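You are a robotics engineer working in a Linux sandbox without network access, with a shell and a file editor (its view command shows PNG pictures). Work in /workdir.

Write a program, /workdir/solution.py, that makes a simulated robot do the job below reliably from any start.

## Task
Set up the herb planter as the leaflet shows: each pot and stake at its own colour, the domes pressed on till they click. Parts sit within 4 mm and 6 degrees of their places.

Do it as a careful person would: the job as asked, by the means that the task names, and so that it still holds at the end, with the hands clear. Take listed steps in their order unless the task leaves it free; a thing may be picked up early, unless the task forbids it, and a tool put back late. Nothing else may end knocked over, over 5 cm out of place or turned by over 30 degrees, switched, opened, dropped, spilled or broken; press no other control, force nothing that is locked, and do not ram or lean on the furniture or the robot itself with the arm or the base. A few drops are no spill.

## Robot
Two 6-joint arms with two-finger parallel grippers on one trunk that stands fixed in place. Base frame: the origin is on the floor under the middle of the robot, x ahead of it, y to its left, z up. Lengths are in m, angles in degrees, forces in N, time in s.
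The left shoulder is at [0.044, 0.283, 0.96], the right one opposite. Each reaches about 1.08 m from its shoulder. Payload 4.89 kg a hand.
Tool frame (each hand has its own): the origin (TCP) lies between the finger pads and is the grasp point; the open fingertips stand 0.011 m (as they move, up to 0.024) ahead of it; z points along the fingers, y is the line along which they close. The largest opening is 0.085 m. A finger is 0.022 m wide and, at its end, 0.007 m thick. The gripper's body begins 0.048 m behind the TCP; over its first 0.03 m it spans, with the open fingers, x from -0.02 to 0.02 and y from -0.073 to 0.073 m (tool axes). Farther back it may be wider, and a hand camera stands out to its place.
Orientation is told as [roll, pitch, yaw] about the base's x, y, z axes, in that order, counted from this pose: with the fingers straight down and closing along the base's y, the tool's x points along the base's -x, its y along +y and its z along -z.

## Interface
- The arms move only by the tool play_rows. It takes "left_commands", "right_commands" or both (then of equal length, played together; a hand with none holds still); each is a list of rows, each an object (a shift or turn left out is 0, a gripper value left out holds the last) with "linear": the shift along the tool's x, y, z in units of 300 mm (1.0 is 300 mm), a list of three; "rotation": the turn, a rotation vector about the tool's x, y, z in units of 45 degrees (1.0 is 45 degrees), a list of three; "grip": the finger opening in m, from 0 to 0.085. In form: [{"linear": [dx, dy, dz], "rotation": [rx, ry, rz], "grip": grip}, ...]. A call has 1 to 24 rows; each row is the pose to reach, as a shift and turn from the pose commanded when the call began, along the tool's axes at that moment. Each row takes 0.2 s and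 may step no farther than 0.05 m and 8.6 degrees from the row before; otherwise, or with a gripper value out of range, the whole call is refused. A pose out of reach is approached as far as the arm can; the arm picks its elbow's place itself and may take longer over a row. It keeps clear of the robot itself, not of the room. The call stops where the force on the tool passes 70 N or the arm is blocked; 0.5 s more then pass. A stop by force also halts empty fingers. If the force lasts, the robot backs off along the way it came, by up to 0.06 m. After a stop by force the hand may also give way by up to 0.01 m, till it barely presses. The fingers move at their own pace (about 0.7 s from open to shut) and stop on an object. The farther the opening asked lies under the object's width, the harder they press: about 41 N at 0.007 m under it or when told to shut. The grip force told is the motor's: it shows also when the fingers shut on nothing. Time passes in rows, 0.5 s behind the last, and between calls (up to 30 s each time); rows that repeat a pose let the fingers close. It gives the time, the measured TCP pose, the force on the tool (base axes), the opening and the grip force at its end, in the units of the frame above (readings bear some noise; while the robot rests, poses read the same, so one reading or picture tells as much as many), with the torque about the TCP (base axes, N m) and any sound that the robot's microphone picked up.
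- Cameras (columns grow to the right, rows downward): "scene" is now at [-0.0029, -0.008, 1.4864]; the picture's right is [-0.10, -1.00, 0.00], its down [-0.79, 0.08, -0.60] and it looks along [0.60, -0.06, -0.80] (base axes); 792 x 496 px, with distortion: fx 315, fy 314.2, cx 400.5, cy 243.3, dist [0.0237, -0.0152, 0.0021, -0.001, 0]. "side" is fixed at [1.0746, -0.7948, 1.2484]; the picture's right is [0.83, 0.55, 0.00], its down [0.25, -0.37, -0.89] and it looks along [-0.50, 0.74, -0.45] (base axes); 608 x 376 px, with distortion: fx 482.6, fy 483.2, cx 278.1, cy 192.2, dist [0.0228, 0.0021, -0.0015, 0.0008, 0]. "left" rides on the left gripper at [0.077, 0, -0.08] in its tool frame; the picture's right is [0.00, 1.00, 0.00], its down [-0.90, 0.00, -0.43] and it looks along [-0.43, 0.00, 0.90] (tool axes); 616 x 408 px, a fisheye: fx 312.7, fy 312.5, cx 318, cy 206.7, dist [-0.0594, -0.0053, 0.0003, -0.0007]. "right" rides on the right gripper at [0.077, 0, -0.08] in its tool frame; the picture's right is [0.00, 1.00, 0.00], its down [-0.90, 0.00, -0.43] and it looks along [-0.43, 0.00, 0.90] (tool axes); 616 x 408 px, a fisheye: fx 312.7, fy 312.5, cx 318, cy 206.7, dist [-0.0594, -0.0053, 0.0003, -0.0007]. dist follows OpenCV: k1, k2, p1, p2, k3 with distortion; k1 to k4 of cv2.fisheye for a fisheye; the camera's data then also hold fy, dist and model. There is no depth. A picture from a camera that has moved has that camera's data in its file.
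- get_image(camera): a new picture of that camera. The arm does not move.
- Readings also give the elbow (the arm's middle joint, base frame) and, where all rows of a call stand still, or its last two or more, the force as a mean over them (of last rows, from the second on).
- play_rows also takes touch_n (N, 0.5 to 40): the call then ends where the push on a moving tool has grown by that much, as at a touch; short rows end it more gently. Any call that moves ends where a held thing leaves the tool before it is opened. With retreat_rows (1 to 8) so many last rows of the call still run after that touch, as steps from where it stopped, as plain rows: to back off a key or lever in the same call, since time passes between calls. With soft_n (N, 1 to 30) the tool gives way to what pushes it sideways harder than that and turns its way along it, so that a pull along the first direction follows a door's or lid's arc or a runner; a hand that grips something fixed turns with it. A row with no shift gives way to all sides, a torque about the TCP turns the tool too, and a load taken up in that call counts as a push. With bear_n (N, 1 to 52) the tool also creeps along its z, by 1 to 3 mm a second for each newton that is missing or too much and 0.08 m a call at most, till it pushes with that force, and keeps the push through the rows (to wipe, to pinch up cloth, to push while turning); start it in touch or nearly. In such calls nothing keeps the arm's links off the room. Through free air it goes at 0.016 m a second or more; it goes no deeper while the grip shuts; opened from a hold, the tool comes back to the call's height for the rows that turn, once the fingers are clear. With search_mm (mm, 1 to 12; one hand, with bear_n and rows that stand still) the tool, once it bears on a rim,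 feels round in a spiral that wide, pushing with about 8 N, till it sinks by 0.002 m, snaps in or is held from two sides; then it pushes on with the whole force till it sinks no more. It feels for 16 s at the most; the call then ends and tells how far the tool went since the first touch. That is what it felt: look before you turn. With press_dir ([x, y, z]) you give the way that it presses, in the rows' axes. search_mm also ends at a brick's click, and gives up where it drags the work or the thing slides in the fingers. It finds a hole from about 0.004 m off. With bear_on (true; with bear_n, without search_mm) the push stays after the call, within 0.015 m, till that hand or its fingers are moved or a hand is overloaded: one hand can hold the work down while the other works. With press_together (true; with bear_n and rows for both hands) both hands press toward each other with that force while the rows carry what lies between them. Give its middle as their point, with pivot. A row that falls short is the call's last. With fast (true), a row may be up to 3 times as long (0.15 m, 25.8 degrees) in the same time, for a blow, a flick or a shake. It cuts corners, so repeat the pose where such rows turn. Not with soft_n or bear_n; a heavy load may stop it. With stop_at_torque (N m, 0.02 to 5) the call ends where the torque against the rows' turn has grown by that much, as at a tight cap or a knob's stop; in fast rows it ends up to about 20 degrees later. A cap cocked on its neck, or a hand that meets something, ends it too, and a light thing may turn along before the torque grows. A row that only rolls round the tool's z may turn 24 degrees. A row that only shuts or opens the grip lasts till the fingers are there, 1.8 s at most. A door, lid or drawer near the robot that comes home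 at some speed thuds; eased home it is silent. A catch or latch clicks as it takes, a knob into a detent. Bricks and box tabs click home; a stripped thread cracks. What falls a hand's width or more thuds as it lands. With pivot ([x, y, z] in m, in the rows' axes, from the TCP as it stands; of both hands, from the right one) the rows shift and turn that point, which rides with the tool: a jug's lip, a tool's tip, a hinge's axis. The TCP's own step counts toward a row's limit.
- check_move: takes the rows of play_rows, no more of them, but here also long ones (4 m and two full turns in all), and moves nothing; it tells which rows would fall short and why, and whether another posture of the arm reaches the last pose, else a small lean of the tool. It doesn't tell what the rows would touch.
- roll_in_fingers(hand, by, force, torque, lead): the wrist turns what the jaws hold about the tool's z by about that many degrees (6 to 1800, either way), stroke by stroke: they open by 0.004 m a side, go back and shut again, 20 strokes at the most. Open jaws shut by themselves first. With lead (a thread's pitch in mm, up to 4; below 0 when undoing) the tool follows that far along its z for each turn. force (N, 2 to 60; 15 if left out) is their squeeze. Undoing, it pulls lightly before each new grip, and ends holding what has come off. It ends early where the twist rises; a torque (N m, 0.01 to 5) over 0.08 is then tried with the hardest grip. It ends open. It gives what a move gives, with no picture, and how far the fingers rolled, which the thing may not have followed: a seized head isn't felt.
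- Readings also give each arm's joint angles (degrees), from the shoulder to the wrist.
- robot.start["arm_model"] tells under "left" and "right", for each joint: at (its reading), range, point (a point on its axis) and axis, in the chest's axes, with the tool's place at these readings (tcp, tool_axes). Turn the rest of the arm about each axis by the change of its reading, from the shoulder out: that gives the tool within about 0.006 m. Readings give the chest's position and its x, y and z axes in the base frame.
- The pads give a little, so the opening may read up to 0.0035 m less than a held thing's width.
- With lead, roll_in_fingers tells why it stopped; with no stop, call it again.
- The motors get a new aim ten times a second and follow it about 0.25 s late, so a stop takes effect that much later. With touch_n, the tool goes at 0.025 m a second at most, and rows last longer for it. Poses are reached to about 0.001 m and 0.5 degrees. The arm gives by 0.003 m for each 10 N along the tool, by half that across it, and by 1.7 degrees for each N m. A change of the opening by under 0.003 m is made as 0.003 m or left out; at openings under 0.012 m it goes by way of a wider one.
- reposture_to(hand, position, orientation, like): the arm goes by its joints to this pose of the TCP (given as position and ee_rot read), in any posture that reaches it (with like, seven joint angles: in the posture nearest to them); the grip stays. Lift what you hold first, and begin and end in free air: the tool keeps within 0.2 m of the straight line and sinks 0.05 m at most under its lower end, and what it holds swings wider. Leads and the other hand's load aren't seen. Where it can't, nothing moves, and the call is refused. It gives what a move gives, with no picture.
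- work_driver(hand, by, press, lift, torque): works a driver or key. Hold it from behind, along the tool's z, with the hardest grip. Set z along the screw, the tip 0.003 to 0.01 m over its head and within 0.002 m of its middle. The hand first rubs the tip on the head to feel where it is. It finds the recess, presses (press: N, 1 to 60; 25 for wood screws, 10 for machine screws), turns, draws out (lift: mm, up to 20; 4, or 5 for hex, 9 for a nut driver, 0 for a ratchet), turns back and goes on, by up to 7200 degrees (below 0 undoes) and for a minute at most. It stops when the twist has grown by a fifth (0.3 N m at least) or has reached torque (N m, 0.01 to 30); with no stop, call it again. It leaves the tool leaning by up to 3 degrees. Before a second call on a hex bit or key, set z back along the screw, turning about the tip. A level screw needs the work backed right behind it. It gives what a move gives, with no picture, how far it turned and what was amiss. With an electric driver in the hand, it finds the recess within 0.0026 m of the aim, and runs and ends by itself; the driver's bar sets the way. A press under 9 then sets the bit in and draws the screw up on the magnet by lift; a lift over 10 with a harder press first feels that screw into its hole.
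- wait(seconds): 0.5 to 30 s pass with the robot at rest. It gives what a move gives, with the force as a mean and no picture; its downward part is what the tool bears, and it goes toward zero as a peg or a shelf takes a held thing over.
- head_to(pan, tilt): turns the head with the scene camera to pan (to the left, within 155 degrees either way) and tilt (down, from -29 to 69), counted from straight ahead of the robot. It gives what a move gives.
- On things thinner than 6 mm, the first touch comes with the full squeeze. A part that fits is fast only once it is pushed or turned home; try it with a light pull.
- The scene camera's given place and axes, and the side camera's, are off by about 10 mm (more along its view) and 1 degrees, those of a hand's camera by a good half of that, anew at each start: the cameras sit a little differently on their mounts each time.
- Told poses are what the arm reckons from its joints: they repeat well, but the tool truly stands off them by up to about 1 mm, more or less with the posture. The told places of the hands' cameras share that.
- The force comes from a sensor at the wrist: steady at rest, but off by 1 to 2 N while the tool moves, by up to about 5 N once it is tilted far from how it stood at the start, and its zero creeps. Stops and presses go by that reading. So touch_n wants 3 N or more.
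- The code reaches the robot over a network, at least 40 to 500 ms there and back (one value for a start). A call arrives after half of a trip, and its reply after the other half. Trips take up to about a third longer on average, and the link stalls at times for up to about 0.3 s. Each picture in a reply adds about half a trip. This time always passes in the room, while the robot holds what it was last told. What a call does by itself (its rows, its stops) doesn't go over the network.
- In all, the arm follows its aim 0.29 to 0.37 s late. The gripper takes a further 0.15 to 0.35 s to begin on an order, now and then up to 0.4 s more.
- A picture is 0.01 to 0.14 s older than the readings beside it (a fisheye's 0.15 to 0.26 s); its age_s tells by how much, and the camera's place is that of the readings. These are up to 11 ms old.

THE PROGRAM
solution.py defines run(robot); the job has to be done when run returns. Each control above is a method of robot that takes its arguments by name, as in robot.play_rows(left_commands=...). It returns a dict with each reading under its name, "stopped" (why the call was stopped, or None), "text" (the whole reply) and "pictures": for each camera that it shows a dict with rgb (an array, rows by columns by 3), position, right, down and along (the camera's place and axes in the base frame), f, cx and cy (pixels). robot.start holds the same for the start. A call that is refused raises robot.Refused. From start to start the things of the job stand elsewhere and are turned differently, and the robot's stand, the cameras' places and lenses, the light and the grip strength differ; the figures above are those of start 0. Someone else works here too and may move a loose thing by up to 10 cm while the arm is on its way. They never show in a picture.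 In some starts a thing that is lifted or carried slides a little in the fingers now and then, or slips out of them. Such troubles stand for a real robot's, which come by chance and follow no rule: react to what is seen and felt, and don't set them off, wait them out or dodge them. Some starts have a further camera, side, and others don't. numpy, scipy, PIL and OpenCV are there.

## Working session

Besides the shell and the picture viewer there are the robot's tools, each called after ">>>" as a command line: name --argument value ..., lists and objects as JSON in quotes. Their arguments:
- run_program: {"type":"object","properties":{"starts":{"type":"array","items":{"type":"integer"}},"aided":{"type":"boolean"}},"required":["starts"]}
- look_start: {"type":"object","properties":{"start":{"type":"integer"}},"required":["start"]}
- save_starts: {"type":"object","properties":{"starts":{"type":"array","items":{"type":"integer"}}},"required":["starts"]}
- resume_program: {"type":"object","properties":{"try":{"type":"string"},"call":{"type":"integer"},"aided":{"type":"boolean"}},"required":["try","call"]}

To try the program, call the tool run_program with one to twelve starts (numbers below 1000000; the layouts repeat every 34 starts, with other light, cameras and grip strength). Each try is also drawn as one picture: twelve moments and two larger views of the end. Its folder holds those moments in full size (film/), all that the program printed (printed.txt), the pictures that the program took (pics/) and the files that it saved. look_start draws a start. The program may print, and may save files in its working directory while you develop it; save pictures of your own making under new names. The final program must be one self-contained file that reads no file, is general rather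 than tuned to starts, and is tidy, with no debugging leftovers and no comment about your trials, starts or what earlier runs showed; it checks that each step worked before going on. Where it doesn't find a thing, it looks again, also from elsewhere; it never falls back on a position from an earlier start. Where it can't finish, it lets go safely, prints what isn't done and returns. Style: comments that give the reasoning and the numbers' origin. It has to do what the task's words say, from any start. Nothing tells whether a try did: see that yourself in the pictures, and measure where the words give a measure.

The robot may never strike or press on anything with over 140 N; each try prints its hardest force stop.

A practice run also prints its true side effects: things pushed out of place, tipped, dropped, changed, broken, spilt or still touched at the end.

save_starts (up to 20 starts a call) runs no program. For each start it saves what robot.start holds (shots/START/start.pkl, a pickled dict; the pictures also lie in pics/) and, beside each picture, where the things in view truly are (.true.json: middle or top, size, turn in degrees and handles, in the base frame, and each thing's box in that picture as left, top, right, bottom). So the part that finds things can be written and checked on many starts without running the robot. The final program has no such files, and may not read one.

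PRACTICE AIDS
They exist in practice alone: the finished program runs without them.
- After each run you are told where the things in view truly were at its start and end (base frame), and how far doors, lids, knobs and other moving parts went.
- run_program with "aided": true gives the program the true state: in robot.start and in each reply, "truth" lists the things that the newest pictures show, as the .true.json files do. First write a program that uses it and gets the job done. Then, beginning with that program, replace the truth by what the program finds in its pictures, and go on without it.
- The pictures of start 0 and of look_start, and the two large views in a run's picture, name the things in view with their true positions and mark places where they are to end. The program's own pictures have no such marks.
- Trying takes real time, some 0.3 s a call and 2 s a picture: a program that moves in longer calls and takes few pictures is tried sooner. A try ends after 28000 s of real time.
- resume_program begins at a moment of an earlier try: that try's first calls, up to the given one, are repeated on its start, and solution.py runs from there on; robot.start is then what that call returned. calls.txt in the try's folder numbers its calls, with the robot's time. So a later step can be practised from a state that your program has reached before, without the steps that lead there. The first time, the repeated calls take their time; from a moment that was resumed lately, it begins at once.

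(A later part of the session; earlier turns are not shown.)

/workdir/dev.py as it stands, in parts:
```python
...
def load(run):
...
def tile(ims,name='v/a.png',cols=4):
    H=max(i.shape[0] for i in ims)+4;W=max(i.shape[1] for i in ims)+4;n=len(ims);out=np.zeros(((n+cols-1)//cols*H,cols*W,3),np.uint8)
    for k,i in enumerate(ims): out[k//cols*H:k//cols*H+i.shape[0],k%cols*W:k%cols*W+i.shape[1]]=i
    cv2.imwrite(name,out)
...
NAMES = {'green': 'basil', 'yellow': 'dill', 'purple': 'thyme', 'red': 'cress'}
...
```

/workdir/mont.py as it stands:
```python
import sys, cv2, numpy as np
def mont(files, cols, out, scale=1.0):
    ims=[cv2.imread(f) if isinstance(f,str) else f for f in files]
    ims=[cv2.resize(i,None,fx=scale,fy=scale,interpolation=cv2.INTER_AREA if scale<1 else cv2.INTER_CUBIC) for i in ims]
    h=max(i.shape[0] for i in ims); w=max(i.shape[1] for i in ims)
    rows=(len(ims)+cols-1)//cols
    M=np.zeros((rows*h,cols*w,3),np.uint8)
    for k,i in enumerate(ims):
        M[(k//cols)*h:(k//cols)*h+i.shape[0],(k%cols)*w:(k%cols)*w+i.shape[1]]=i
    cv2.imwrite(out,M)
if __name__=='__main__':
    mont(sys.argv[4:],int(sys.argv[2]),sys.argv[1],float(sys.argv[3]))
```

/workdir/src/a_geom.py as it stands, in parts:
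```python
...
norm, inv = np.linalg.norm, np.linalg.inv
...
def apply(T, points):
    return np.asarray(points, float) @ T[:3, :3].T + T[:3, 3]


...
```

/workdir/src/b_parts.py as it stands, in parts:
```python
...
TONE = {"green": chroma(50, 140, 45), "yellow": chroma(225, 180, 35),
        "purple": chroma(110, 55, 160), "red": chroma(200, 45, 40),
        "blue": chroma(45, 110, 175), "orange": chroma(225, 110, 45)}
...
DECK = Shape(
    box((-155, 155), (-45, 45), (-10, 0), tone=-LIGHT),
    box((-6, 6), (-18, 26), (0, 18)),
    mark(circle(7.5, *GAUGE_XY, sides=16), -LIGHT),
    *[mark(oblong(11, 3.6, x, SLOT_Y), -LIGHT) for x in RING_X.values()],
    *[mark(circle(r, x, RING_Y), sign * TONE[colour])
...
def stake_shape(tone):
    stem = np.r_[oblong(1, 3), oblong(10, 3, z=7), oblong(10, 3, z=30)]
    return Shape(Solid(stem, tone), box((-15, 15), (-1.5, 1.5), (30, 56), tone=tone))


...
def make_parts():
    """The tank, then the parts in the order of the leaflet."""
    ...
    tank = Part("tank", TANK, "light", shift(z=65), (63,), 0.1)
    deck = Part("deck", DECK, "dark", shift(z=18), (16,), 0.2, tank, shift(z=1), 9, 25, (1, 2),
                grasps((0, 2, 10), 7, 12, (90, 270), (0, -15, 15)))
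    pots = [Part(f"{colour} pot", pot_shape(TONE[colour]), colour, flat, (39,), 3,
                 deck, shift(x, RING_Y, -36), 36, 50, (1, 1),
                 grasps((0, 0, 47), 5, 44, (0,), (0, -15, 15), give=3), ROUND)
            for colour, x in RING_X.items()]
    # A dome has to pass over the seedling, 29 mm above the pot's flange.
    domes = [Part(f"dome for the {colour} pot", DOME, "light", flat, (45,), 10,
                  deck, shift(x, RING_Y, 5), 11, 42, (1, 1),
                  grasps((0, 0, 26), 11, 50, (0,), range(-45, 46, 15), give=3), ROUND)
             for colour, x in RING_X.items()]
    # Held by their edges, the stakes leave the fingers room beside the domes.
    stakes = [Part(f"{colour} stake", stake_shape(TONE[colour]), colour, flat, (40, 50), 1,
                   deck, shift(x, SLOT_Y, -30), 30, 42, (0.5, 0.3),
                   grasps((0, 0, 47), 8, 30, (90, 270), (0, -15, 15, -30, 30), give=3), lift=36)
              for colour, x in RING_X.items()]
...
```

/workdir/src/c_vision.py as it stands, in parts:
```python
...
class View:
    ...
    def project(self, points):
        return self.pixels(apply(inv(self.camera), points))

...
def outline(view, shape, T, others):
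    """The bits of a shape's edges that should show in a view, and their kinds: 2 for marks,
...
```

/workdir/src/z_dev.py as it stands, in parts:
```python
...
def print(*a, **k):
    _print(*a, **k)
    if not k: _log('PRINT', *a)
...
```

```bash
cd /workdir; for s in "0 yellow" "7 green" "8 yellow"; do set -- $s; echo == $1; grep -v candidate runs/018_start$1/log.txt | awk "/plan $2 stake/{f=1} f{print} /doesn't go in/{if(f)exit}" | sed -e "s/$2 stake//" | cut -c1-170 | awk '/peck/{n++; if(n>9&&(n<17||n>22))next} {print}'; done
```

```text
== 0
[271 528s p56] plan  cost 5.1 right [-262.3  161.7  815.8] r[ 11.0 -12.0  89.0] -> [-46.1  94.4 852.0] r[ 12.0 -12.0  90.0]
[274 532s p57] hover  [-260.7  166.8  751.1] t0.2 y-0.3 q0.80 [79]  ERR[-0.8  0.1  0.1] t0 y-0
[274 532s p57] hover2  [-260.8  166.3  751.6] t0.2 y-0.6 q0.61 [77 57 53 46]  ERR[-1.0 -0.4  0.6] t0 y-0
[278 540s p57] gripped  [-261.2  161.5  817.1] r[ 12.0 -12.0  88.0] F [-0.6  0.6 -0.4] op 30.0 []
[281 547s p57] MOVED dill stake [-260.0  167.0  779.0] -> [-46.0 102.0 857.0] t0 y2
[281 547s p58] held  [-46.2 104.2 828.5] t2.6 y1.0 q0.49 [48] slide[-0.5 -0.1  1.6][ 0.1 -2.2 -0.5] q0.40/0.49 ERR[-0.4  0.8 -0.6] t0 y2
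[281 547s p58] base deck [ -1.1 132.6 817.0] t0.6 y0.4 q0.68 [67] d[ 0.5 -0.2 -0.3][-0.0 -0.0  0.0] ERR[-0.6  0.8  0.0] t0 y-0
[284 551s p58] peck  [0.0 0.0] [-0.4  0.7 29.4] F [-0.3  0.7  1.3] op 30.0 []
[287 554s p58] peck  [0.0 0.0] [-0.1 -0.1 29.6] F [-1.1  0.6  0.8] op 30.0 []
[291 559s p58] peck  [0.3 0.3] [ 0.6  1.2 29.3] F [0.1 0.9 0.3] op 30.0 []
[295 564s p58] peck  [0.3 0.3] [-0.1  0.8 29.5] F [-0.3  0.7  1.1] op 30.0 []
[299 569s p58] peck  [0.3 0.2] [ 0.2  0.1 29.5] F [ 0.4 -0.3  0.9] op 30.0 []
[303 574s p58] peck  [ 0.1 -0.6] [-0.4 -0.5 29.5] F [-0.4  0.6  1.0] op 30.0 []
[307 579s p58] peck  [ 0.6 -0.6] [ 0.7  0.6 29.4] F [0.7 0.7 0.2] op 30.0 []
[311 584s p58] peck  [ 0.6 -0.6] [ 0.9  0.3 29.2] F [-0.8  0.2  0.6] op 30.0 []
[315 589s p58] peck  [ 0.6 -0.6] [ 1.0  0.1 29.4] F [-0.4  0.9  0.9] op 30.0 []
[346 625s p58] MOVED dill stake [-46.0 102.0 857.0] -> [-46.0  96.0 859.0] t5 y1
[346 625s p59] held  [-46.9  98.5 829.8] t0.6 y0.6 q0.42 [41] slide[0.1 0.1 0.0][-0.0  0.2 -0.0] q0.42/0.47 ERR[-0.9  2.0 -1.2] t5 y1
[346 625s p59] base deck [ -1.1 132.8 816.8] t0.6 y0.4 q0.74 [74] d[-0.0  0.2 -0.2][-0.0 -0.0 -0.0] ERR[-0.7  1.0 -0.2] t0 y-0
[349 630s p59] peck  [0.0 0.0] [ 0.1  0.3 29.4] F [0.0 0.9 0.5] op 30.0 []
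[353 634s p59] peck  [ 0.0 -0.3] [-0.8  0.5 29.3] F [-0.2  0.6  0.3] op 30.0 []
[357 639s p59] peck  [ 0.0 -0.3] [ 0.0 -0.2 29.2] F [-0.5  0.3  0.6] op 30.0 []
[361 644s p59] peck  [ 0.0 -0.9] [ 0.1  0.1 29.4] F [-1.1  0.8  0.6] op 30.0 []
[365 649s p59] peck  [ 0.0 -0.9] [-0.8 -0.4 29.1] F [-0.8  0.0  0.8] op 30.0 []
[369 654s p59] peck  [ 0.2 -0.9] [ 0.4 -0.7 29.2] F [-0.1 -0.1  0.2] op 30.0 []
[412 705s p60] held  [-45.7  94.7 828.9] t2.3 y0.3 q0.41 [41] slide[0.4 0.0 0.4][-0.0  3.0 -0.1] q0.19/0.41 ERR[-0.5  1.5 -0.2] t8 y-0
[412 705s p60] base deck [ -1.0 132.8 816.7] t0.5 y0.4 q0.80 [79] d[ 0.1  0.0 -0.1][-0.0 -0.0 -0.0] ERR[-0.6  1.0 -0.3] t0 y-0
[476 782s p60] PRINT the  doesn't go in
== 7
[253 461s p50] plan  cost 5.6 right [-260.9  257.8  814.7] r[ 12.0 -12.0  89.0] -> [-108.6   95.3  851.9] r[ 11.0 -11.0  89.0]
[256 466s p51] hover  [-261.3  263.2  750.1] t0.3 y-0.0 q0.66 [65]  ERR[ 0.0  1.2 -0.9] t0 y0
[256 466s p51] hover2  [-261.2  262.9  750.4] t0.3 y0.1 q0.52 [61 61 49 28]  ERR[ 0.2  0.9 -0.6] t0 y0
[260 473s p51] gripped  [-261.3  257.8  815.5] r[ 12.0 -12.0  90.0] F [-0.1  0.8 -0.2] op 30.0 ['heard: snap']
[263 479s p51] MOVED basil stake [-261.0  262.0  779.0] -> [-109.0   99.0  857.0] t1 y0
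[263 479s p52] held  [-109.4   99.9  829.3] t0.4 y-0.4 q0.24 [24] slide[-0.2  0.2 -0.2][-0.1  0.0  0.1] q0.24/0.24 ERR[-0.2  1.3  0.3] t1 y0
[263 479s p52] base deck [ -0.3 131.4 816.7] t0.4 y-0.1 q0.35 [34] d[ 0.3 -1.0 -0.1][0.0 0.0 0.1] ERR[-0.7 -0.7 -0.3] t0 y0
[266 483s p52] peck  [0.0 0.0] [ 0.4 -0.5 29.5] F [-0.4  0.8  0.6] op 30.0 []
[270 487s p52] peck  [0.0 0.2] [-0.5  0.5 29.5] F [0.2 0.7 0.0] op 30.0 []
[274 492s p52] peck  [0.1 0.2] [ 0.3  0.0 29.4] F [0.1 0.5 0.3] op 30.0 []
[278 496s p52] peck  [-0.7 -0.1] [-1.0 -0.0 29.6] F [-0.1  1.1  0.5] op 30.0 []
[282 500s p52] peck  [-0.2 -0.1] [ 0.0 -0.7 29.4] F [-0.1  0.2  0.9] op 30.0 []
[286 505s p52] peck  [-0.3 -0.1] [-0.5  0.3 29.3] F [0.1 0.9 0.4] op 30.0 []
[290 509s p52] peck  [0.5 0.7] [ 1.2  0.2 29.2] F [0.1 0.6 0.2] op 30.0 []
[294 514s p52] peck  [0.4 0.7] [ 0.8  0.6 29.5] F [-0.2  0.6  0.6] op 30.0 []
[298 518s p52] peck  [-0.7 -0.4] [-0.2 -0.7 29.5] F [-0.1  1.0  0.6] op 30.0 []
[328 550s p53] held  [-109.4   97.1  830.1] t0.8 y-0.4 q0.26 [26] slide[0.1 0.2 0.1][-0.1 -0.0  0.1] q0.26/0.28 ERR[-0.2  1.6 -0.9] t3 y0
[328 550s p53] base deck [ -0.5 131.1 816.6] t0.4 y-0.1 q0.35 [35] d[-0.2 -0.2 -0.1][ 0.0  0.0 -0.0] ERR[-0.9 -0.9 -0.4] t0 y0
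[331 554s p53] peck  [0.0 0.0] [ 0.2  0.4 29.2] F [-0.2  0.9  1.0] op 30.0 []
[331 554s p53] pinned  [-109.5   95.4  830.9] t2.7 y-0.5 q0.23 [23] high -0.8 ERR[-1.7 -0.5 13.9] t2 y0
[335 558s p53] peck  [ 0.0 -0.2] [-0.4  0.2 29.2] F [-0.6  1.1  0.8] op 30.0 []
[339 562s p53] peck  [ 0.0 -0.5] [ 0.1 -0.9 29.2] F [-0.4  0.6  0.4] op 30.0 []
[343 567s p53] peck  [ 0.4 -0.2] [ 0.4 -0.5 29.3] F [-0.2  0.8  0.8] op 30.0 []
[347 571s p53] peck  [-0.7 -0.5] [ 0.3 -0.5 29.1] F [0.0 0.6 0.6] op 30.0 []
[351 576s p53] peck  [-0.8 -0.5] [-0.6 -0.9 29.2] F [0.0 0.8 0.6] op 30.0 []
[393 621s p54] held  [-110.1  100.1  830.2] t0.2 y-0.5 q0.39 [38] slide[-0.2 -0.0 -0.1][ 0.0 -0.2  0.0] q0.39/0.27 ERR[-0.2  2.0 -0.8] t4 y-1
[393 621s p54] base deck [ -0.3 131.2 816.6] t0.4 y-0.2 q0.35 [35] d[0.2 0.1 0.0][ 0.0  0.0 -0.0] ERR[-0.7 -0.8 -0.4] t0 y0
[456 690s p54] PRINT the  doesn't go in
== 8
[268 512s p53] plan  cost 5.2 right [-260.7  163.8  815.8] r[ 12.0 -12.0  89.0] -> [-45.2  96.0 852.0] r[ 12.0 -11.0  89.0]
[271 516s p54] hover  [-260.4  168.8  751.0] t0.3 y-0.3 q0.81 [80]  ERR[-0.5  1.0 -0.0] t0 y-0
[271 516s p54] hover2  [-260.4  168.9  750.9] t0.3 y-0.5 q0.74 [79 71 70 71]  ERR[-0.6  1.1 -0.1] t0 y-0
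[275 524s p54] gripped  [-260.4  163.7  815.1] r[ 12.0 -12.0  89.0] F [0.1 0.3 0.3] op 29.9 []
[278 530s p54] MOVED dill stake [-260.0  168.0  779.0] -> [-45.0  99.0 859.0] t1 y-0
[278 530s p55] held  [-45.5 100.9 830.1] t0.3 y-0.4 q0.46 [45] slide[-0.2  0.0 -0.2][ 0.0 -0.0 -0.0] q0.46/0.49 ERR[-0.4  2.0 -0.9] t1 y-0
[278 530s p55] base deck [  0.5 133.3 817.1] t0.3 y-0.1 q0.05 [5] d[ 0.6 -0.2  0.1][ 0.0  0.0 -0.0] ERR[-0.5  1.2  0.1] t0 y-0
[281 534s p55] peck  [0.0 0.0] [-0.9 -0.1 29.0] F [-0.1  1.0  0.5] op 29.9 []
[281 534s p55] pinned  [-45.5 100.6 831.1] t0.7 y-0.4 q0.45 [45] high -1.0 ERR[-0.5  1.1 14.1] t1 y-0
[285 539s p55] peck  [0.1 0.0] [-0.0 -0.2 29.9] F [-0.3  0.2  0.8] op 29.9 []
[289 544s p55] peck  [0.0 0.5] [-0.2  0.6 29.8] F [-0.2  0.7  1.1] op 29.9 []
[293 548s p55] peck  [0.3 0.1] [ 0.1  0.1 29.6] F [-0.4  0.7  1.2] op 29.9 []
[297 553s p55] peck  [ 0.1 -0.7] [-0.1 -1.0 29.7] F [ 0.2 -0.1  1.2] op 29.9 []
[301 558s p55] peck  [ 0.3 -0.5] [ 1.4 -0.4 29.6] F [-0.4  0.9  1.3] op 29.9 []
[305 562s p55] peck  [ 0.3 -0.5] [ 0.1 -0.3 29.3] F [0.0 0.7 0.5] op 29.9 []
[309 567s p55] peck  [-0.9  0.2] [-1.2  0.4 29.6] F [0.0 0.1 0.9] op 29.9 []
[313 572s p55] peck  [ 0.3 -0.5] [ 0.4 -0.6 29.6] F [-0.5  0.2  1.3] op 29.9 []
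[344 608s p56] held  [-45.1 101.7 830.7] t0.4 y-0.4 q0.54 [53] slide[-0.5 -0.0 -0.4][ 0.0 -0.4  0.0] q0.54/0.39 ERR[-0.5  2.0 -0.3] t5 y-0
[344 608s p56] base deck [  0.3 133.3 817.0] t0.3 y-0.1 q0.07 [6] d[ 0.5 -0.2  0.1][0.0 0.0 0.0] ERR[-0.6  1.2  0.0] t0 y-0
[347 612s p56] peck  [0.0 0.0] [-0.1  0.3 29.7] F [-0.6  0.4  0.9] op 29.9 []
[350 615s p56] peck  [ 0.0 -0.3] [ 0.1 -0.5 29.6] F [-0.5  0.5  1.5] op 29.9 []
[354 620s p56] peck  [0.6 0.1] [ 1.1  0.3 29.8] F [-0.9  0.4  1.2] op 29.9 []
[358 624s p56] peck  [-0.6 -0.2] [-0.5 -0.8 29.8] F [-0.5  0.3  1.4] op 29.9 []
[362 629s p56] peck  [-0.6 -0.2] [ 0.0  0.0 29.5] F [-0.5  1.0  1.0] op 29.9 []
[366 634s p56] peck  [0.0 1.0] [ 0.5  0.6 29.5] F [-0.3  0.6  0.6] op 29.9 []
[409 683s p57] held  [-44.9  94.5 831.3] t5.2 y0.3 q0.50 [50] slide[-1.6 -0.0 -0.9][ 0.0  4.6 -0.1] q0.33/0.50 ERR[-0.5  1.5  0.1] t9 y-0
[409 683s p57] base deck [  0.2 133.5 817.0] t0.3 y-0.1 q0.04 [4] d[0.3 0.1 0.1][0.0 0.0 0.0] ERR[-0.8  1.4  0.0] t0 y-0
[473 758s p57] PRINT the  doesn't go in
```

```bash
cd /workdir; cat > t13.py <<'E'
from dev import *
ims=[]
for run,shot,col in (('018_start0',58,'yellow'),('018_start7',52,'green'),('018_start8',55,'yellow')):
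    d=load(run)
    e=[e for e in d['events'] if e['what']=='held' and e['shot']==shot][0]
    b=[e for e in d['events'] if e['what']=='base' and e['shot']==shot][0]
    v=d['v'][shot]; S=stake_shape(TONE[col])
    c=v.project(apply(e['pose'],[(0,0,20)]))[0].astype(int)
    lo=c-(70,105); z=3.2
    raw=cv2.resize(v.rgb[lo[1]:lo[1]+180,lo[0]:lo[0]+140,::-1].clip(0,255).astype(np.uint8),None,fx=z,fy=z,interpolation=cv2.INTER_CUBIC)
    im=raw.copy()
    for sh,T,oth in ((S,e['pose'],[]),(DECK,b['pose'],[(S,e['pose'])])):
        bits,pl=outline(v,sh,T,oth)
        for m,a,q in zip(bits[:,0],bits[:,1],pl):
            p=((v.project(apply(T,[m-a*.2,m+a*.2]))-lo+.5)*z-.5)*16
            cv2.line(im,tuple(p[0].astype(int)),tuple(p[1].astype(int)),(255,255,0) if q else (255,0,255),1,cv2.LINE_AA,4)
    ims.append((raw,im))
tile([a for a,b in ims]+[b for a,b in ims],'v/a.png',3)
E
python3 t13.py
```

```text
(no output)
```

View /workdir/v/a.png

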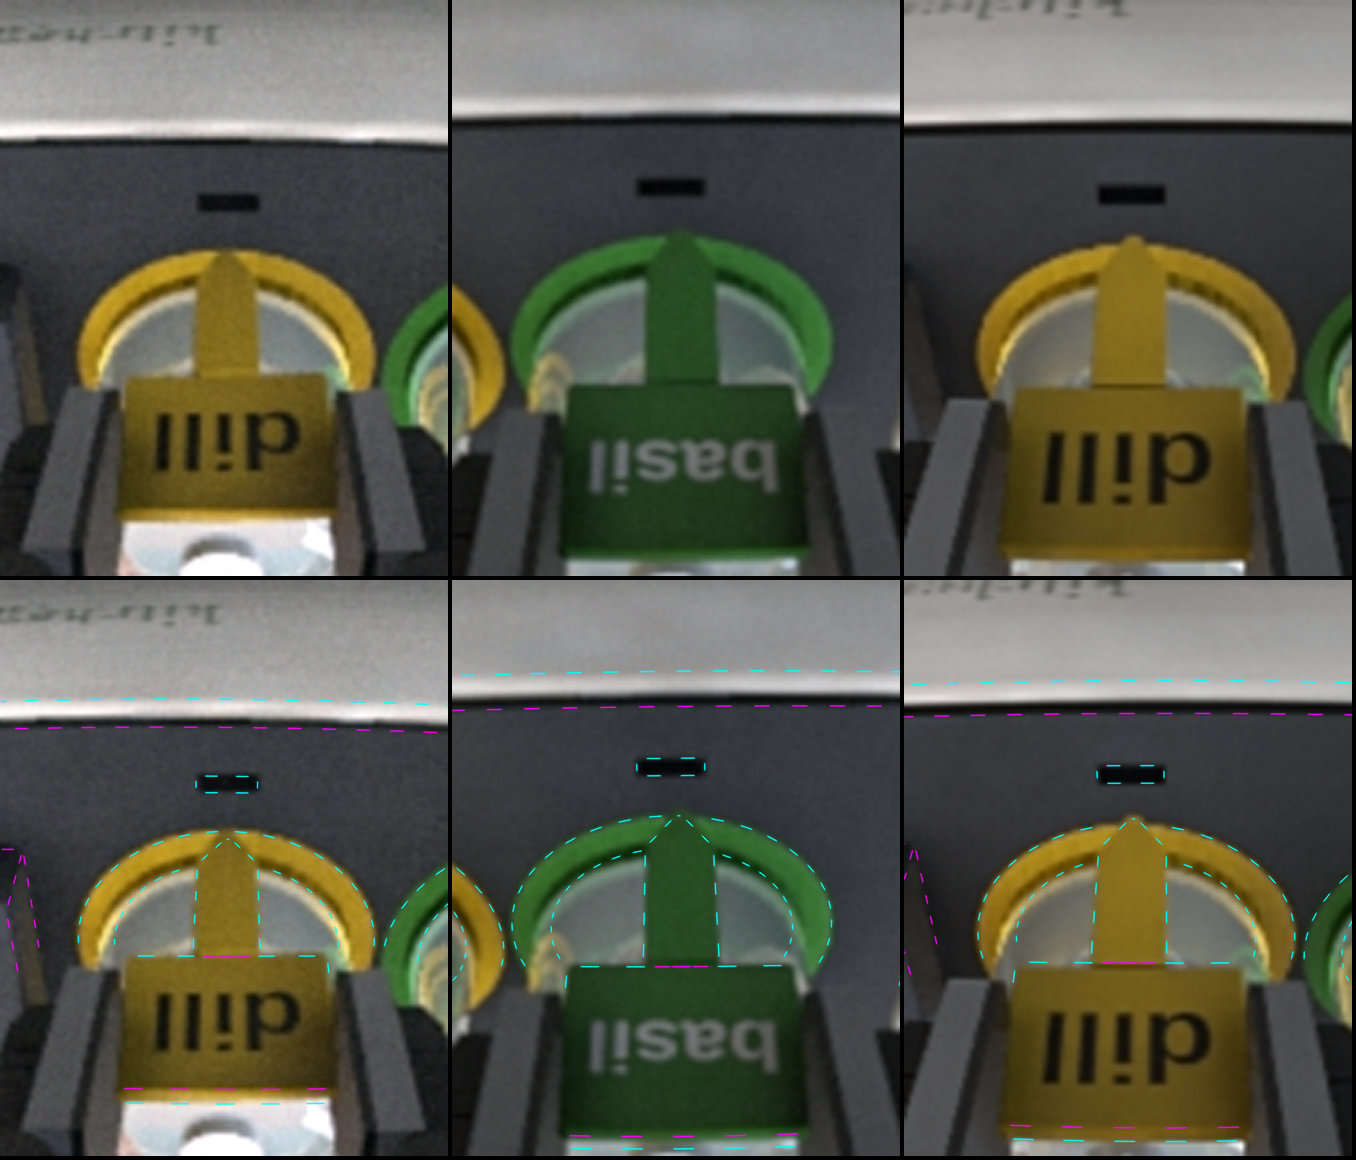

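```bash
cd /workdir; grep -v candidate runs/018_start5/log.txt | awk "/plan mast/{f=1} f{print} /doesn't go in/{if(f)exit}" | sed -e "s/mast//" | cut -c1-170 | awk '/peck/{n++; if(n>5&&(n<17||n>20))next} {print}'; echo; grep -v candidate runs/018_start6/log.txt | awk "/plan dome for the yellow/{f=1} f{print} /plan dome for the red/{if(f)exit}" | sed -e "s/dome for the//" | cut -c1-190; grep END runs/018_start6/log.txt
```

```text
[328 616s p64] plan  cost 16.7 right [293.7 182.5 778.6] r[ 35.0  35.0 -85.0] -> [ -1.9 182.7 929.2] r[ 35.0 -35.0  85.0]
[333 632s p65] hover  [294.8 130.6 765.5] t90.1 y-179.7 q0.61 [61]  ERR[-1.2 -0.3 -0.7] t90 y-0
[333 632s p65] hover2  [294.6 131.5 764.2] t90.0 y-179.8 q0.59 [54 59 76 42]  ERR[-1.2  0.7 -1.8] t90 y-0
[337 640s p65] gripped  [294.4 183.1 777.4] r[ 35.0  35.0 -84.0] F [-0.6  3.7  2.2] op 22.1 []
[341 649s p65] MOVED lamp  [295.0 230.0 766.0] -> [ -1.0 194.0 933.0] t1 y180
[341 649s p66] held  [ -1.7 196.6 831.4] t0.1 y-0.0 q0.67 [66] slide[-0.0  0.3  0.0][-0.0 -0.1  0.1] q0.67/0.68 ERR[-0.7  2.0 -1.6] t1 y180
[341 649s p66] base tank [ -0.5 131.8 815.6] t0.1 y0.2 q0.76 [76] d[ 1.2 -0.3 -0.0][-0.0 -0.0  0.0] 
[344 653s p66] peck  [0.0 0.0] [ 0.6  0.6 38.7] F [-0.8  4.2  2.6] op 22.1 []
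[348 658s p66] peck  [-0.1  0.0] [-0.3 -0.2 38.7] F [-1.1  2.7  2.1] op 22.1 []
[352 663s p66] peck  [-0.2  0.6] [-0.4  2.8 37.2] F [-1.4  2.8  0.0] op 22.1 []
[356 668s p66] peck  [-0.2  0.6] [ 0.3  0.4 38.6] F [-0.8  3.2  2.2] op 22.1 []
[360 672s p66] peck  [ 0.5 -0.5] [-0.0 -0.3 38.8] F [-0.6  2.7  1.9] op 22.1 []
[407 726s p67] held  [ -0.8 195.3 833.4] t0.3 y0.5 q0.68 [68] slide[ 0.0  0.1 -0.0][ 0.0 -0.0 -0.3] q0.68/0.69 ERR[-0.9  2.6 -1.6] t0 y180
[407 726s p67] base tank [ -0.3 131.9 815.7] t0.1 y0.2 q0.69 [69] d[0.1 0.1 0.1][0.0 0.0 0.0] 
[410 730s p67] peck  [0.0 0.0] [-0.2  0.7 38.5] F [-1.1  3.6  1.1] op 22.1 []
[414 734s p67] peck  [ 0.0 -0.1] [ 0.3  0.5 38.4] F [-1.5  3.6  1.8] op 22.1 []
[418 739s p67] peck  [ 0.0 -0.3] [ 0.4  0.7 38.6] F [-1.1  3.4  1.7] op 22.1 []
[422 744s p67] peck  [ 0.0 -0.3] [ 0.5 -0.8 38.6] F [-1.6  2.7  2.4] op 22.1 []
[472 800s p68] held  [  1.0 196.9 832.3] t0.3 y0.4 q0.59 [59] slide[ 0.0  0.0 -0.0][ 0.0 -0.1 -0.1] q0.59/0.62 ERR[-0.7  2.0 -1.7] t1 y180
[472 800s p68] base tank [ -0.3 131.6 815.7] t0.1 y0.2 q0.75 [75] d[ 0.0 -0.3  0.0][-0.0  0.0 -0.0] 
[536 875s p68] PRINT the  doesn't go in

[191 441s p41] plan  yellow pot cost 1.3 right [222.4  81.6 786.6] r[-0.0  0.0 32.0] -> [-44.0 140.7 858.1] r[-0.0  0.0 30.0]
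[194 448s p42] hover  yellow pot [222.0  81.3 752.4] t0.3 y42.3 q0.66 [66]  ERR[-0.9 -0.6  1.9] t0 y-0
[194 448s p42] hover2  yellow pot [222.3  81.5 751.3] t0.1 y42.0 q0.56 [64 56 49 44]  ERR[-0.5 -0.3  0.8] t0 y-0
[198 458s p42] gripped  yellow pot [222.2  81.4 787.9] r[-0.0 -0.0 32.0] F [ 1.2 -0.4  1.5] op 49.9 ['heard: snap']
[201 464s p42] MOVED clear dome [-106.0  141.0  846.0] -> [-43.0 141.0 888.0] t1 y-2
[201 464s p42] MOVED clear dome [223.0  82.0 774.0] -> [-107.0  142.0  845.0] t0 y-28
[201 464s p43] held  yellow pot [-44.0 140.8 865.1] t0.8 y29.6 q0.16 [16] slide[ 0.0  0.1 -0.1][-0.0  0.2 -0.0] q0.16/0.21 ERR[-0.8  0.5  0.6] t1 y-2
[201 464s p43] base deck [  1.0 133.0 817.0] t0.2 y-0.1 q0.60 [60] d[0.1 0.7 0.0][ 0.0 -0.0  0.3] ERR[ 0.1 -0.3  0.0] t0 y-0
[204 471s p43] peck  yellow pot [0.0 0.0] [-0.2 -0.5  1.3] F [ 1.4  0.2 -0.8] op 50.7 []
[207 475s p43] MOVED clear dome [-43.0 141.0 888.0] -> [-44.0 141.0 846.0] t0 y-2
[207 475s p44] base deck [  0.8 133.1 817.0] t0.2 y-0.0 q0.62 [61] d[-0.2  0.2 -0.0][ 0.0 -0.0  0.1] ERR[-0.1 -0.2  0.0] t0 y-0
[207 475s p44] check  yellow pot [-45.0 140.2 823.6] t0.4 y29.8 q0.60 [60] off[-0.8 -0.9  1.5][-0.0  0.3 -0.2] ERR[-1.2 -0.9  1.1] t0 y-2
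[210 482s p44] pressed  yellow pot [-44.8 140.3 893.3] r[-0.0  0.0 30.0] F [ 1.1 -0.5 -0.7] op 0.0 [] 4
[211 485s p44] TEXT ['heard: snap']
[211 485s p44] pressed  yellow pot [-44.5 141.1 891.7] r[ 0.0 -0.0 30.0] F [-2.4 -1.9 30.5] op 0.0 ['heard: snap'] 30
[212 487s p44] plan  purple pot cost 1.8 right [343.8 -44.4 784.8] r[ 9.0 13.0 27.0] -> [ 45.8 141.3 858.0] r[-0.0  0.0 40.0]
[215 494s p45] hover  purple pot [333.1 -39.4 752.4] t21.4 y47.7 q0.53 [53]  ERR[-0.5 -0.4  3.3] t23 y14
[215 494s p45] hover2  purple pot [333.2 -38.9 750.8] t21.7 y47.7 q0.45 [48 45 32 39]  ERR[-0.2  0.2  1.6] t23 y14
[215 494s p45] plan  purple pot cost 2.1 right [345.2 -44.9 784.3] r[14.0 17.0 26.0] -> [ 45.8 141.3 858.0] r[-0.0  0.0 40.0]
[218 502s p46] hover  purple pot [333.2 -39.4 752.1] t22.0 y48.0 q0.57 [56]  ERR[-0.2 -0.4  2.9] t23 y14
[218 502s p46] hover2  purple pot [333.1 -39.3 751.9] t21.9 y48.3 q0.47 [54 47 36 47]  ERR[-0.3 -0.2  2.7] t23 y14
[222 511s p46] gripped  purple pot [345.1 -45.2 786.2] r[15.0 17.0 27.0] F [ 0.4  0.4 -1.0] op 49.9 ['heard: snap']
[225 518s p46] MOVED clear dome [-44.0 141.0 846.0] -> [ 46.0 142.0 885.0] t1 y26
[225 518s p47] held  purple pot [ 44.7 140.4 862.9] t0.0 y39.9 q0.22 [22] slide[1.3 0.0 1.1][-0.1 -0.4  0.0] q0.13/0.22 ERR[-1.4 -1.2  1.4] t1 y26
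[225 518s p47] base deck [  1.0 132.8 817.0] t0.2 y0.0 q0.65 [64] d[ 0.2 -0.3  0.0][ 0.0 -0.0  0.0] ERR[ 0.1 -0.5  0.0] t0 y-0
[227 524s p47] TEXT ['heard: thud']
[227 524s p47] peck  purple pot [0.0 0.0] [ 0.3 -0.2  1.7] F [0.8 0.7 0.0] op 50.7 ['heard: thud']
[228 526s p47] TEXT ['heard: thud']
[228 526s p47] peck  purple pot [0.0 0.0] [ 0.2 -0.0  1.7] F [0.9 1.0 0.1] op 50.7 ['heard: thud', 'heard: thud']
[229 527s p47] peck  purple pot [0.0 0.0] [0.1 0.3 1.4] F [-0.8  0.1  8.5] op 50.7 ['heard: thud', 'heard: thud']
[232 532s p47] MOVED basil seedling pot [-107.0  142.0  816.0] -> [-612.0 -141.0  822.0] t90 y207
[232 532s p47] MOVED clear dome [-107.0  142.0  845.0] -> [-44.0 142.0 845.0] t0 y-3
[232 532s p47] MOVED clear dome [ 46.0 142.0 885.0] -> [ 48.0 142.0 846.0] t0 y26
[232 532s p47] MOVED clear dome [341.0 -43.0 771.0] -> [-599.0 -167.0  822.0] t90 y27
[232 532s p48] base deck [  0.6 133.6 817.0] t0.2 y-0.0 q0.62 [62] d[-0.4  0.9 -0.1][ 0.0  0.0 -0.0] ERR[-0.3  0.3 -0.0] t0 y-0
[232 532s p48] check  purple pot [ 47.3 141.9 824.0] t1.7 y40.5 q0.61 [60] off[1.7 0.2 2.2][ 0.6 -1.7  0.5] ERR[-0.9  0.1  1.5] t0 y26
[235 539s p48] pressed  purple pot [ 46.3 141.5 893.1] r[ 0.0  0.0 46.0] F [ 0.4 -0.2 -0.5] op 0.0 ['heard: thud', 'heard: thud'] 4
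[236 542s p48] TEXT ['heard: snap']
[236 542s p48] pressed  purple pot [ 46.3 141.8 891.7] r[ 0.0 -0.0 46.0] F [-5.7 -3.1 28.9] op 0.0 ['heard: thud', 'heard: thud', 'heard: snap'] 30
[237 544s p48] plan  red pot cost 0.8 right [305.8  81.4 786.9] r[ 0.0 -0.0 44.0] -> [108.6 141.8 857.9] r[-0.0  0.0 30.0]
[384 889s p72] END [('pot deck', [2, 134, 821], 0), ('basil seedling pot', [-612, -141, 822], 90), ('basil stake', [-107, 102, 815], 0), ('dill seedling pot', [-44, 142, 816], 0), ('dill stake', [-44, 101, 815], 0), ('thyme seedling pot', [48, 142, 816], 0), ('thyme stake', [46, 101, 815], 0), ('cress seedling pot', [109, 142, 816], 0), ('cress stake', [110, 100, 815], 0), ('water gauge', [142, 105, 806], 0), ('lamp mast', [2, 195, 881], 1), ('grow lamp', [2, 162, 967], 3), ('clear dome', [-44, 142, 845], 0), ('clear dome', [48, 142, 845], 0), ('clear dome', [109, 142, 845], 0), ('clear dome', [-599, -167, 822], 90)]
```

```bash
cd /workdir; cat > t13.py <<'E'
from dev import *
ims=[]
P={p.name:p for p in make_parts()}
for run,name in (('018_start5','mast'),('018_start0','mast'),('018_start0','gauge'),('018_start1','lamp')):
    d=load(run)
    e=[e for e in d['events'] if e['what']=='held' and e['part']==name][0]; shot=e['shot']
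    b=[e for e in d['events'] if e['what']=='base' and e['shot']==shot][0]
    v=d['v'][shot]; S=P[name].shape
    c=v.project(apply(e['pose'],[(0,0,10)]))[0].astype(int)
    w=100 if name!='lamp' else 200
    lo=np.maximum(c-(w//2,w*.7),0).astype(int); z=350/w
    raw=cv2.resize(v.rgb[lo[1]:lo[1]+int(w*1.4),lo[0]:lo[0]+w,::-1].clip(0,255).astype(np.uint8),None,fx=z,fy=z,interpolation=cv2.INTER_CUBIC)
    im=raw.copy()
    for sh,T,oth in ((S,e['pose'],[]),(P[name].base.shape,b['pose'],[(S,e['pose'])])):
        bits,pl=outline(v,sh,T,oth)
        for m,a,q in zip(bits[:,0],bits[:,1],pl):
            p=((v.project(apply(T,[m-a*.2,m+a*.2]))-lo+.5)*z-.5)*16
            cv2.line(im,tuple(p[0].astype(int)),tuple(p[1].astype(int)),(255,255,0) if q else (255,0,255),1,cv2.LINE_AA,4)
    ims.append((raw,im))
tile([a for a,b in ims]+[b for a,b in ims],'v/a.png',4)
E
python3 t13.py
```

```text
(no output)
```

View /workdir/v/a.png

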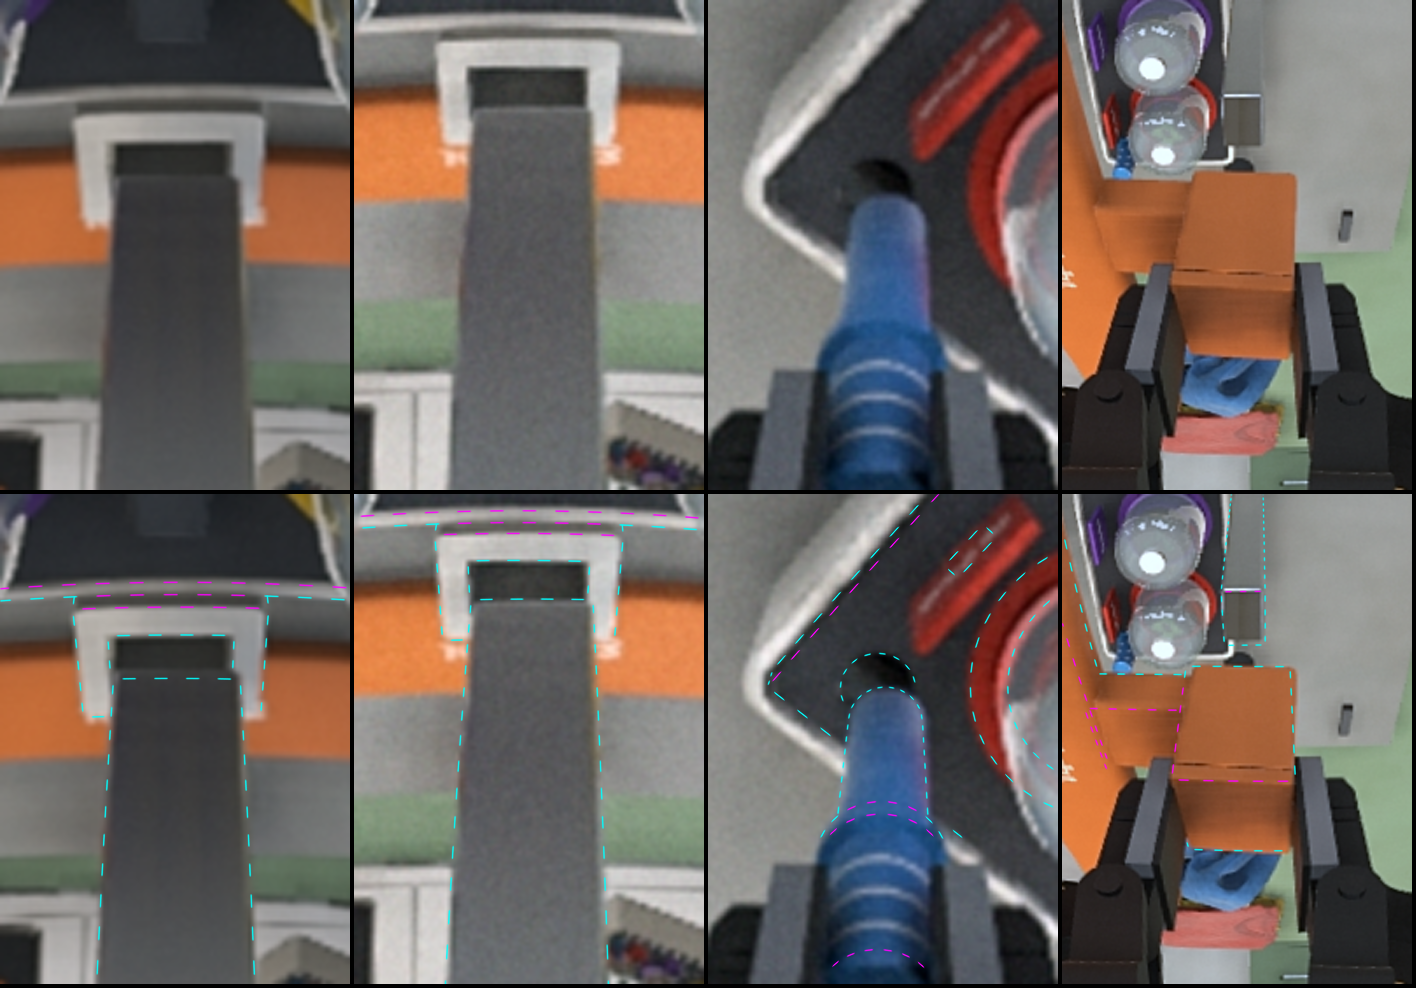

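```bash
cd /workdir; cat > t15.py <<'E'
from dev import *
# crops of all searches with an overturned part
import sys
cases=[]
for f in sorted(glob.glob('runs/01[678]_start*/dev.pkl')):
    run=f.split('/')[1]; d=load(run); seen=set()
    for e in d['events']:
        if e['what']=='searching':
            s=e['shot']; n=e['part'].split()
            key='clear dome' if n[0]=='dome' else {'deck':'pot deck','gauge':'water gauge','mast':'lamp mast','lamp':'grow lamp'}.get(n[0]) or NAMES[n[0]]+(' seedling pot' if n[1]=='pot' else ' stake')
            for t in d['shots'][s]['truth'] or []:
                if t['name']==key and t['tilt']>30 and tuple(t['centre']) not in seen:
                    seen.add(tuple(t['centre'])); cases.append((run,s,e['part'],t)); print(run,s,e['part'],apply(inv(e['K']),np.multiply(t['centre'],1e3)).round(),t['tilt'])
pickle.dump(cases,open('cases.pkl','wb'))
ims=[]
for run,s,name,t in cases:
    d=load(run)
    for i in (s-3,s-1,s):
        v=d['v'][i]; c=v.project(np.multiply([t['centre']],1e3))[0].astype(int); lo=np.clip(c-50,0,[515,307])
        ims.append(cv2.resize(v.rgb[lo[1]:lo[1]+100,lo[0]:lo[0]+100,::-1].clip(0,255).astype(np.uint8),None,fx=2.3,fy=2.3,interpolation=cv2.INTER_CUBIC))
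tile(ims[:36],'v/a.png',6)
E
python3 t15.py
```

```text
018_start0 64 yellow stake [-67. 102. 818.] 90
018_start11 56 dome for the red pot [173.  55. 777.] 90
018_start5 31 green pot [-289.   54.  776.] 76
018_start5 72 mast [  3. 297. 803.] 106
018_start7 58 green stake [-86. 104. 818.] 90
018_start8 61 yellow stake [-47. 101. 839.] 37
018_start9 28 mast [294. 231. 766.] 90
```

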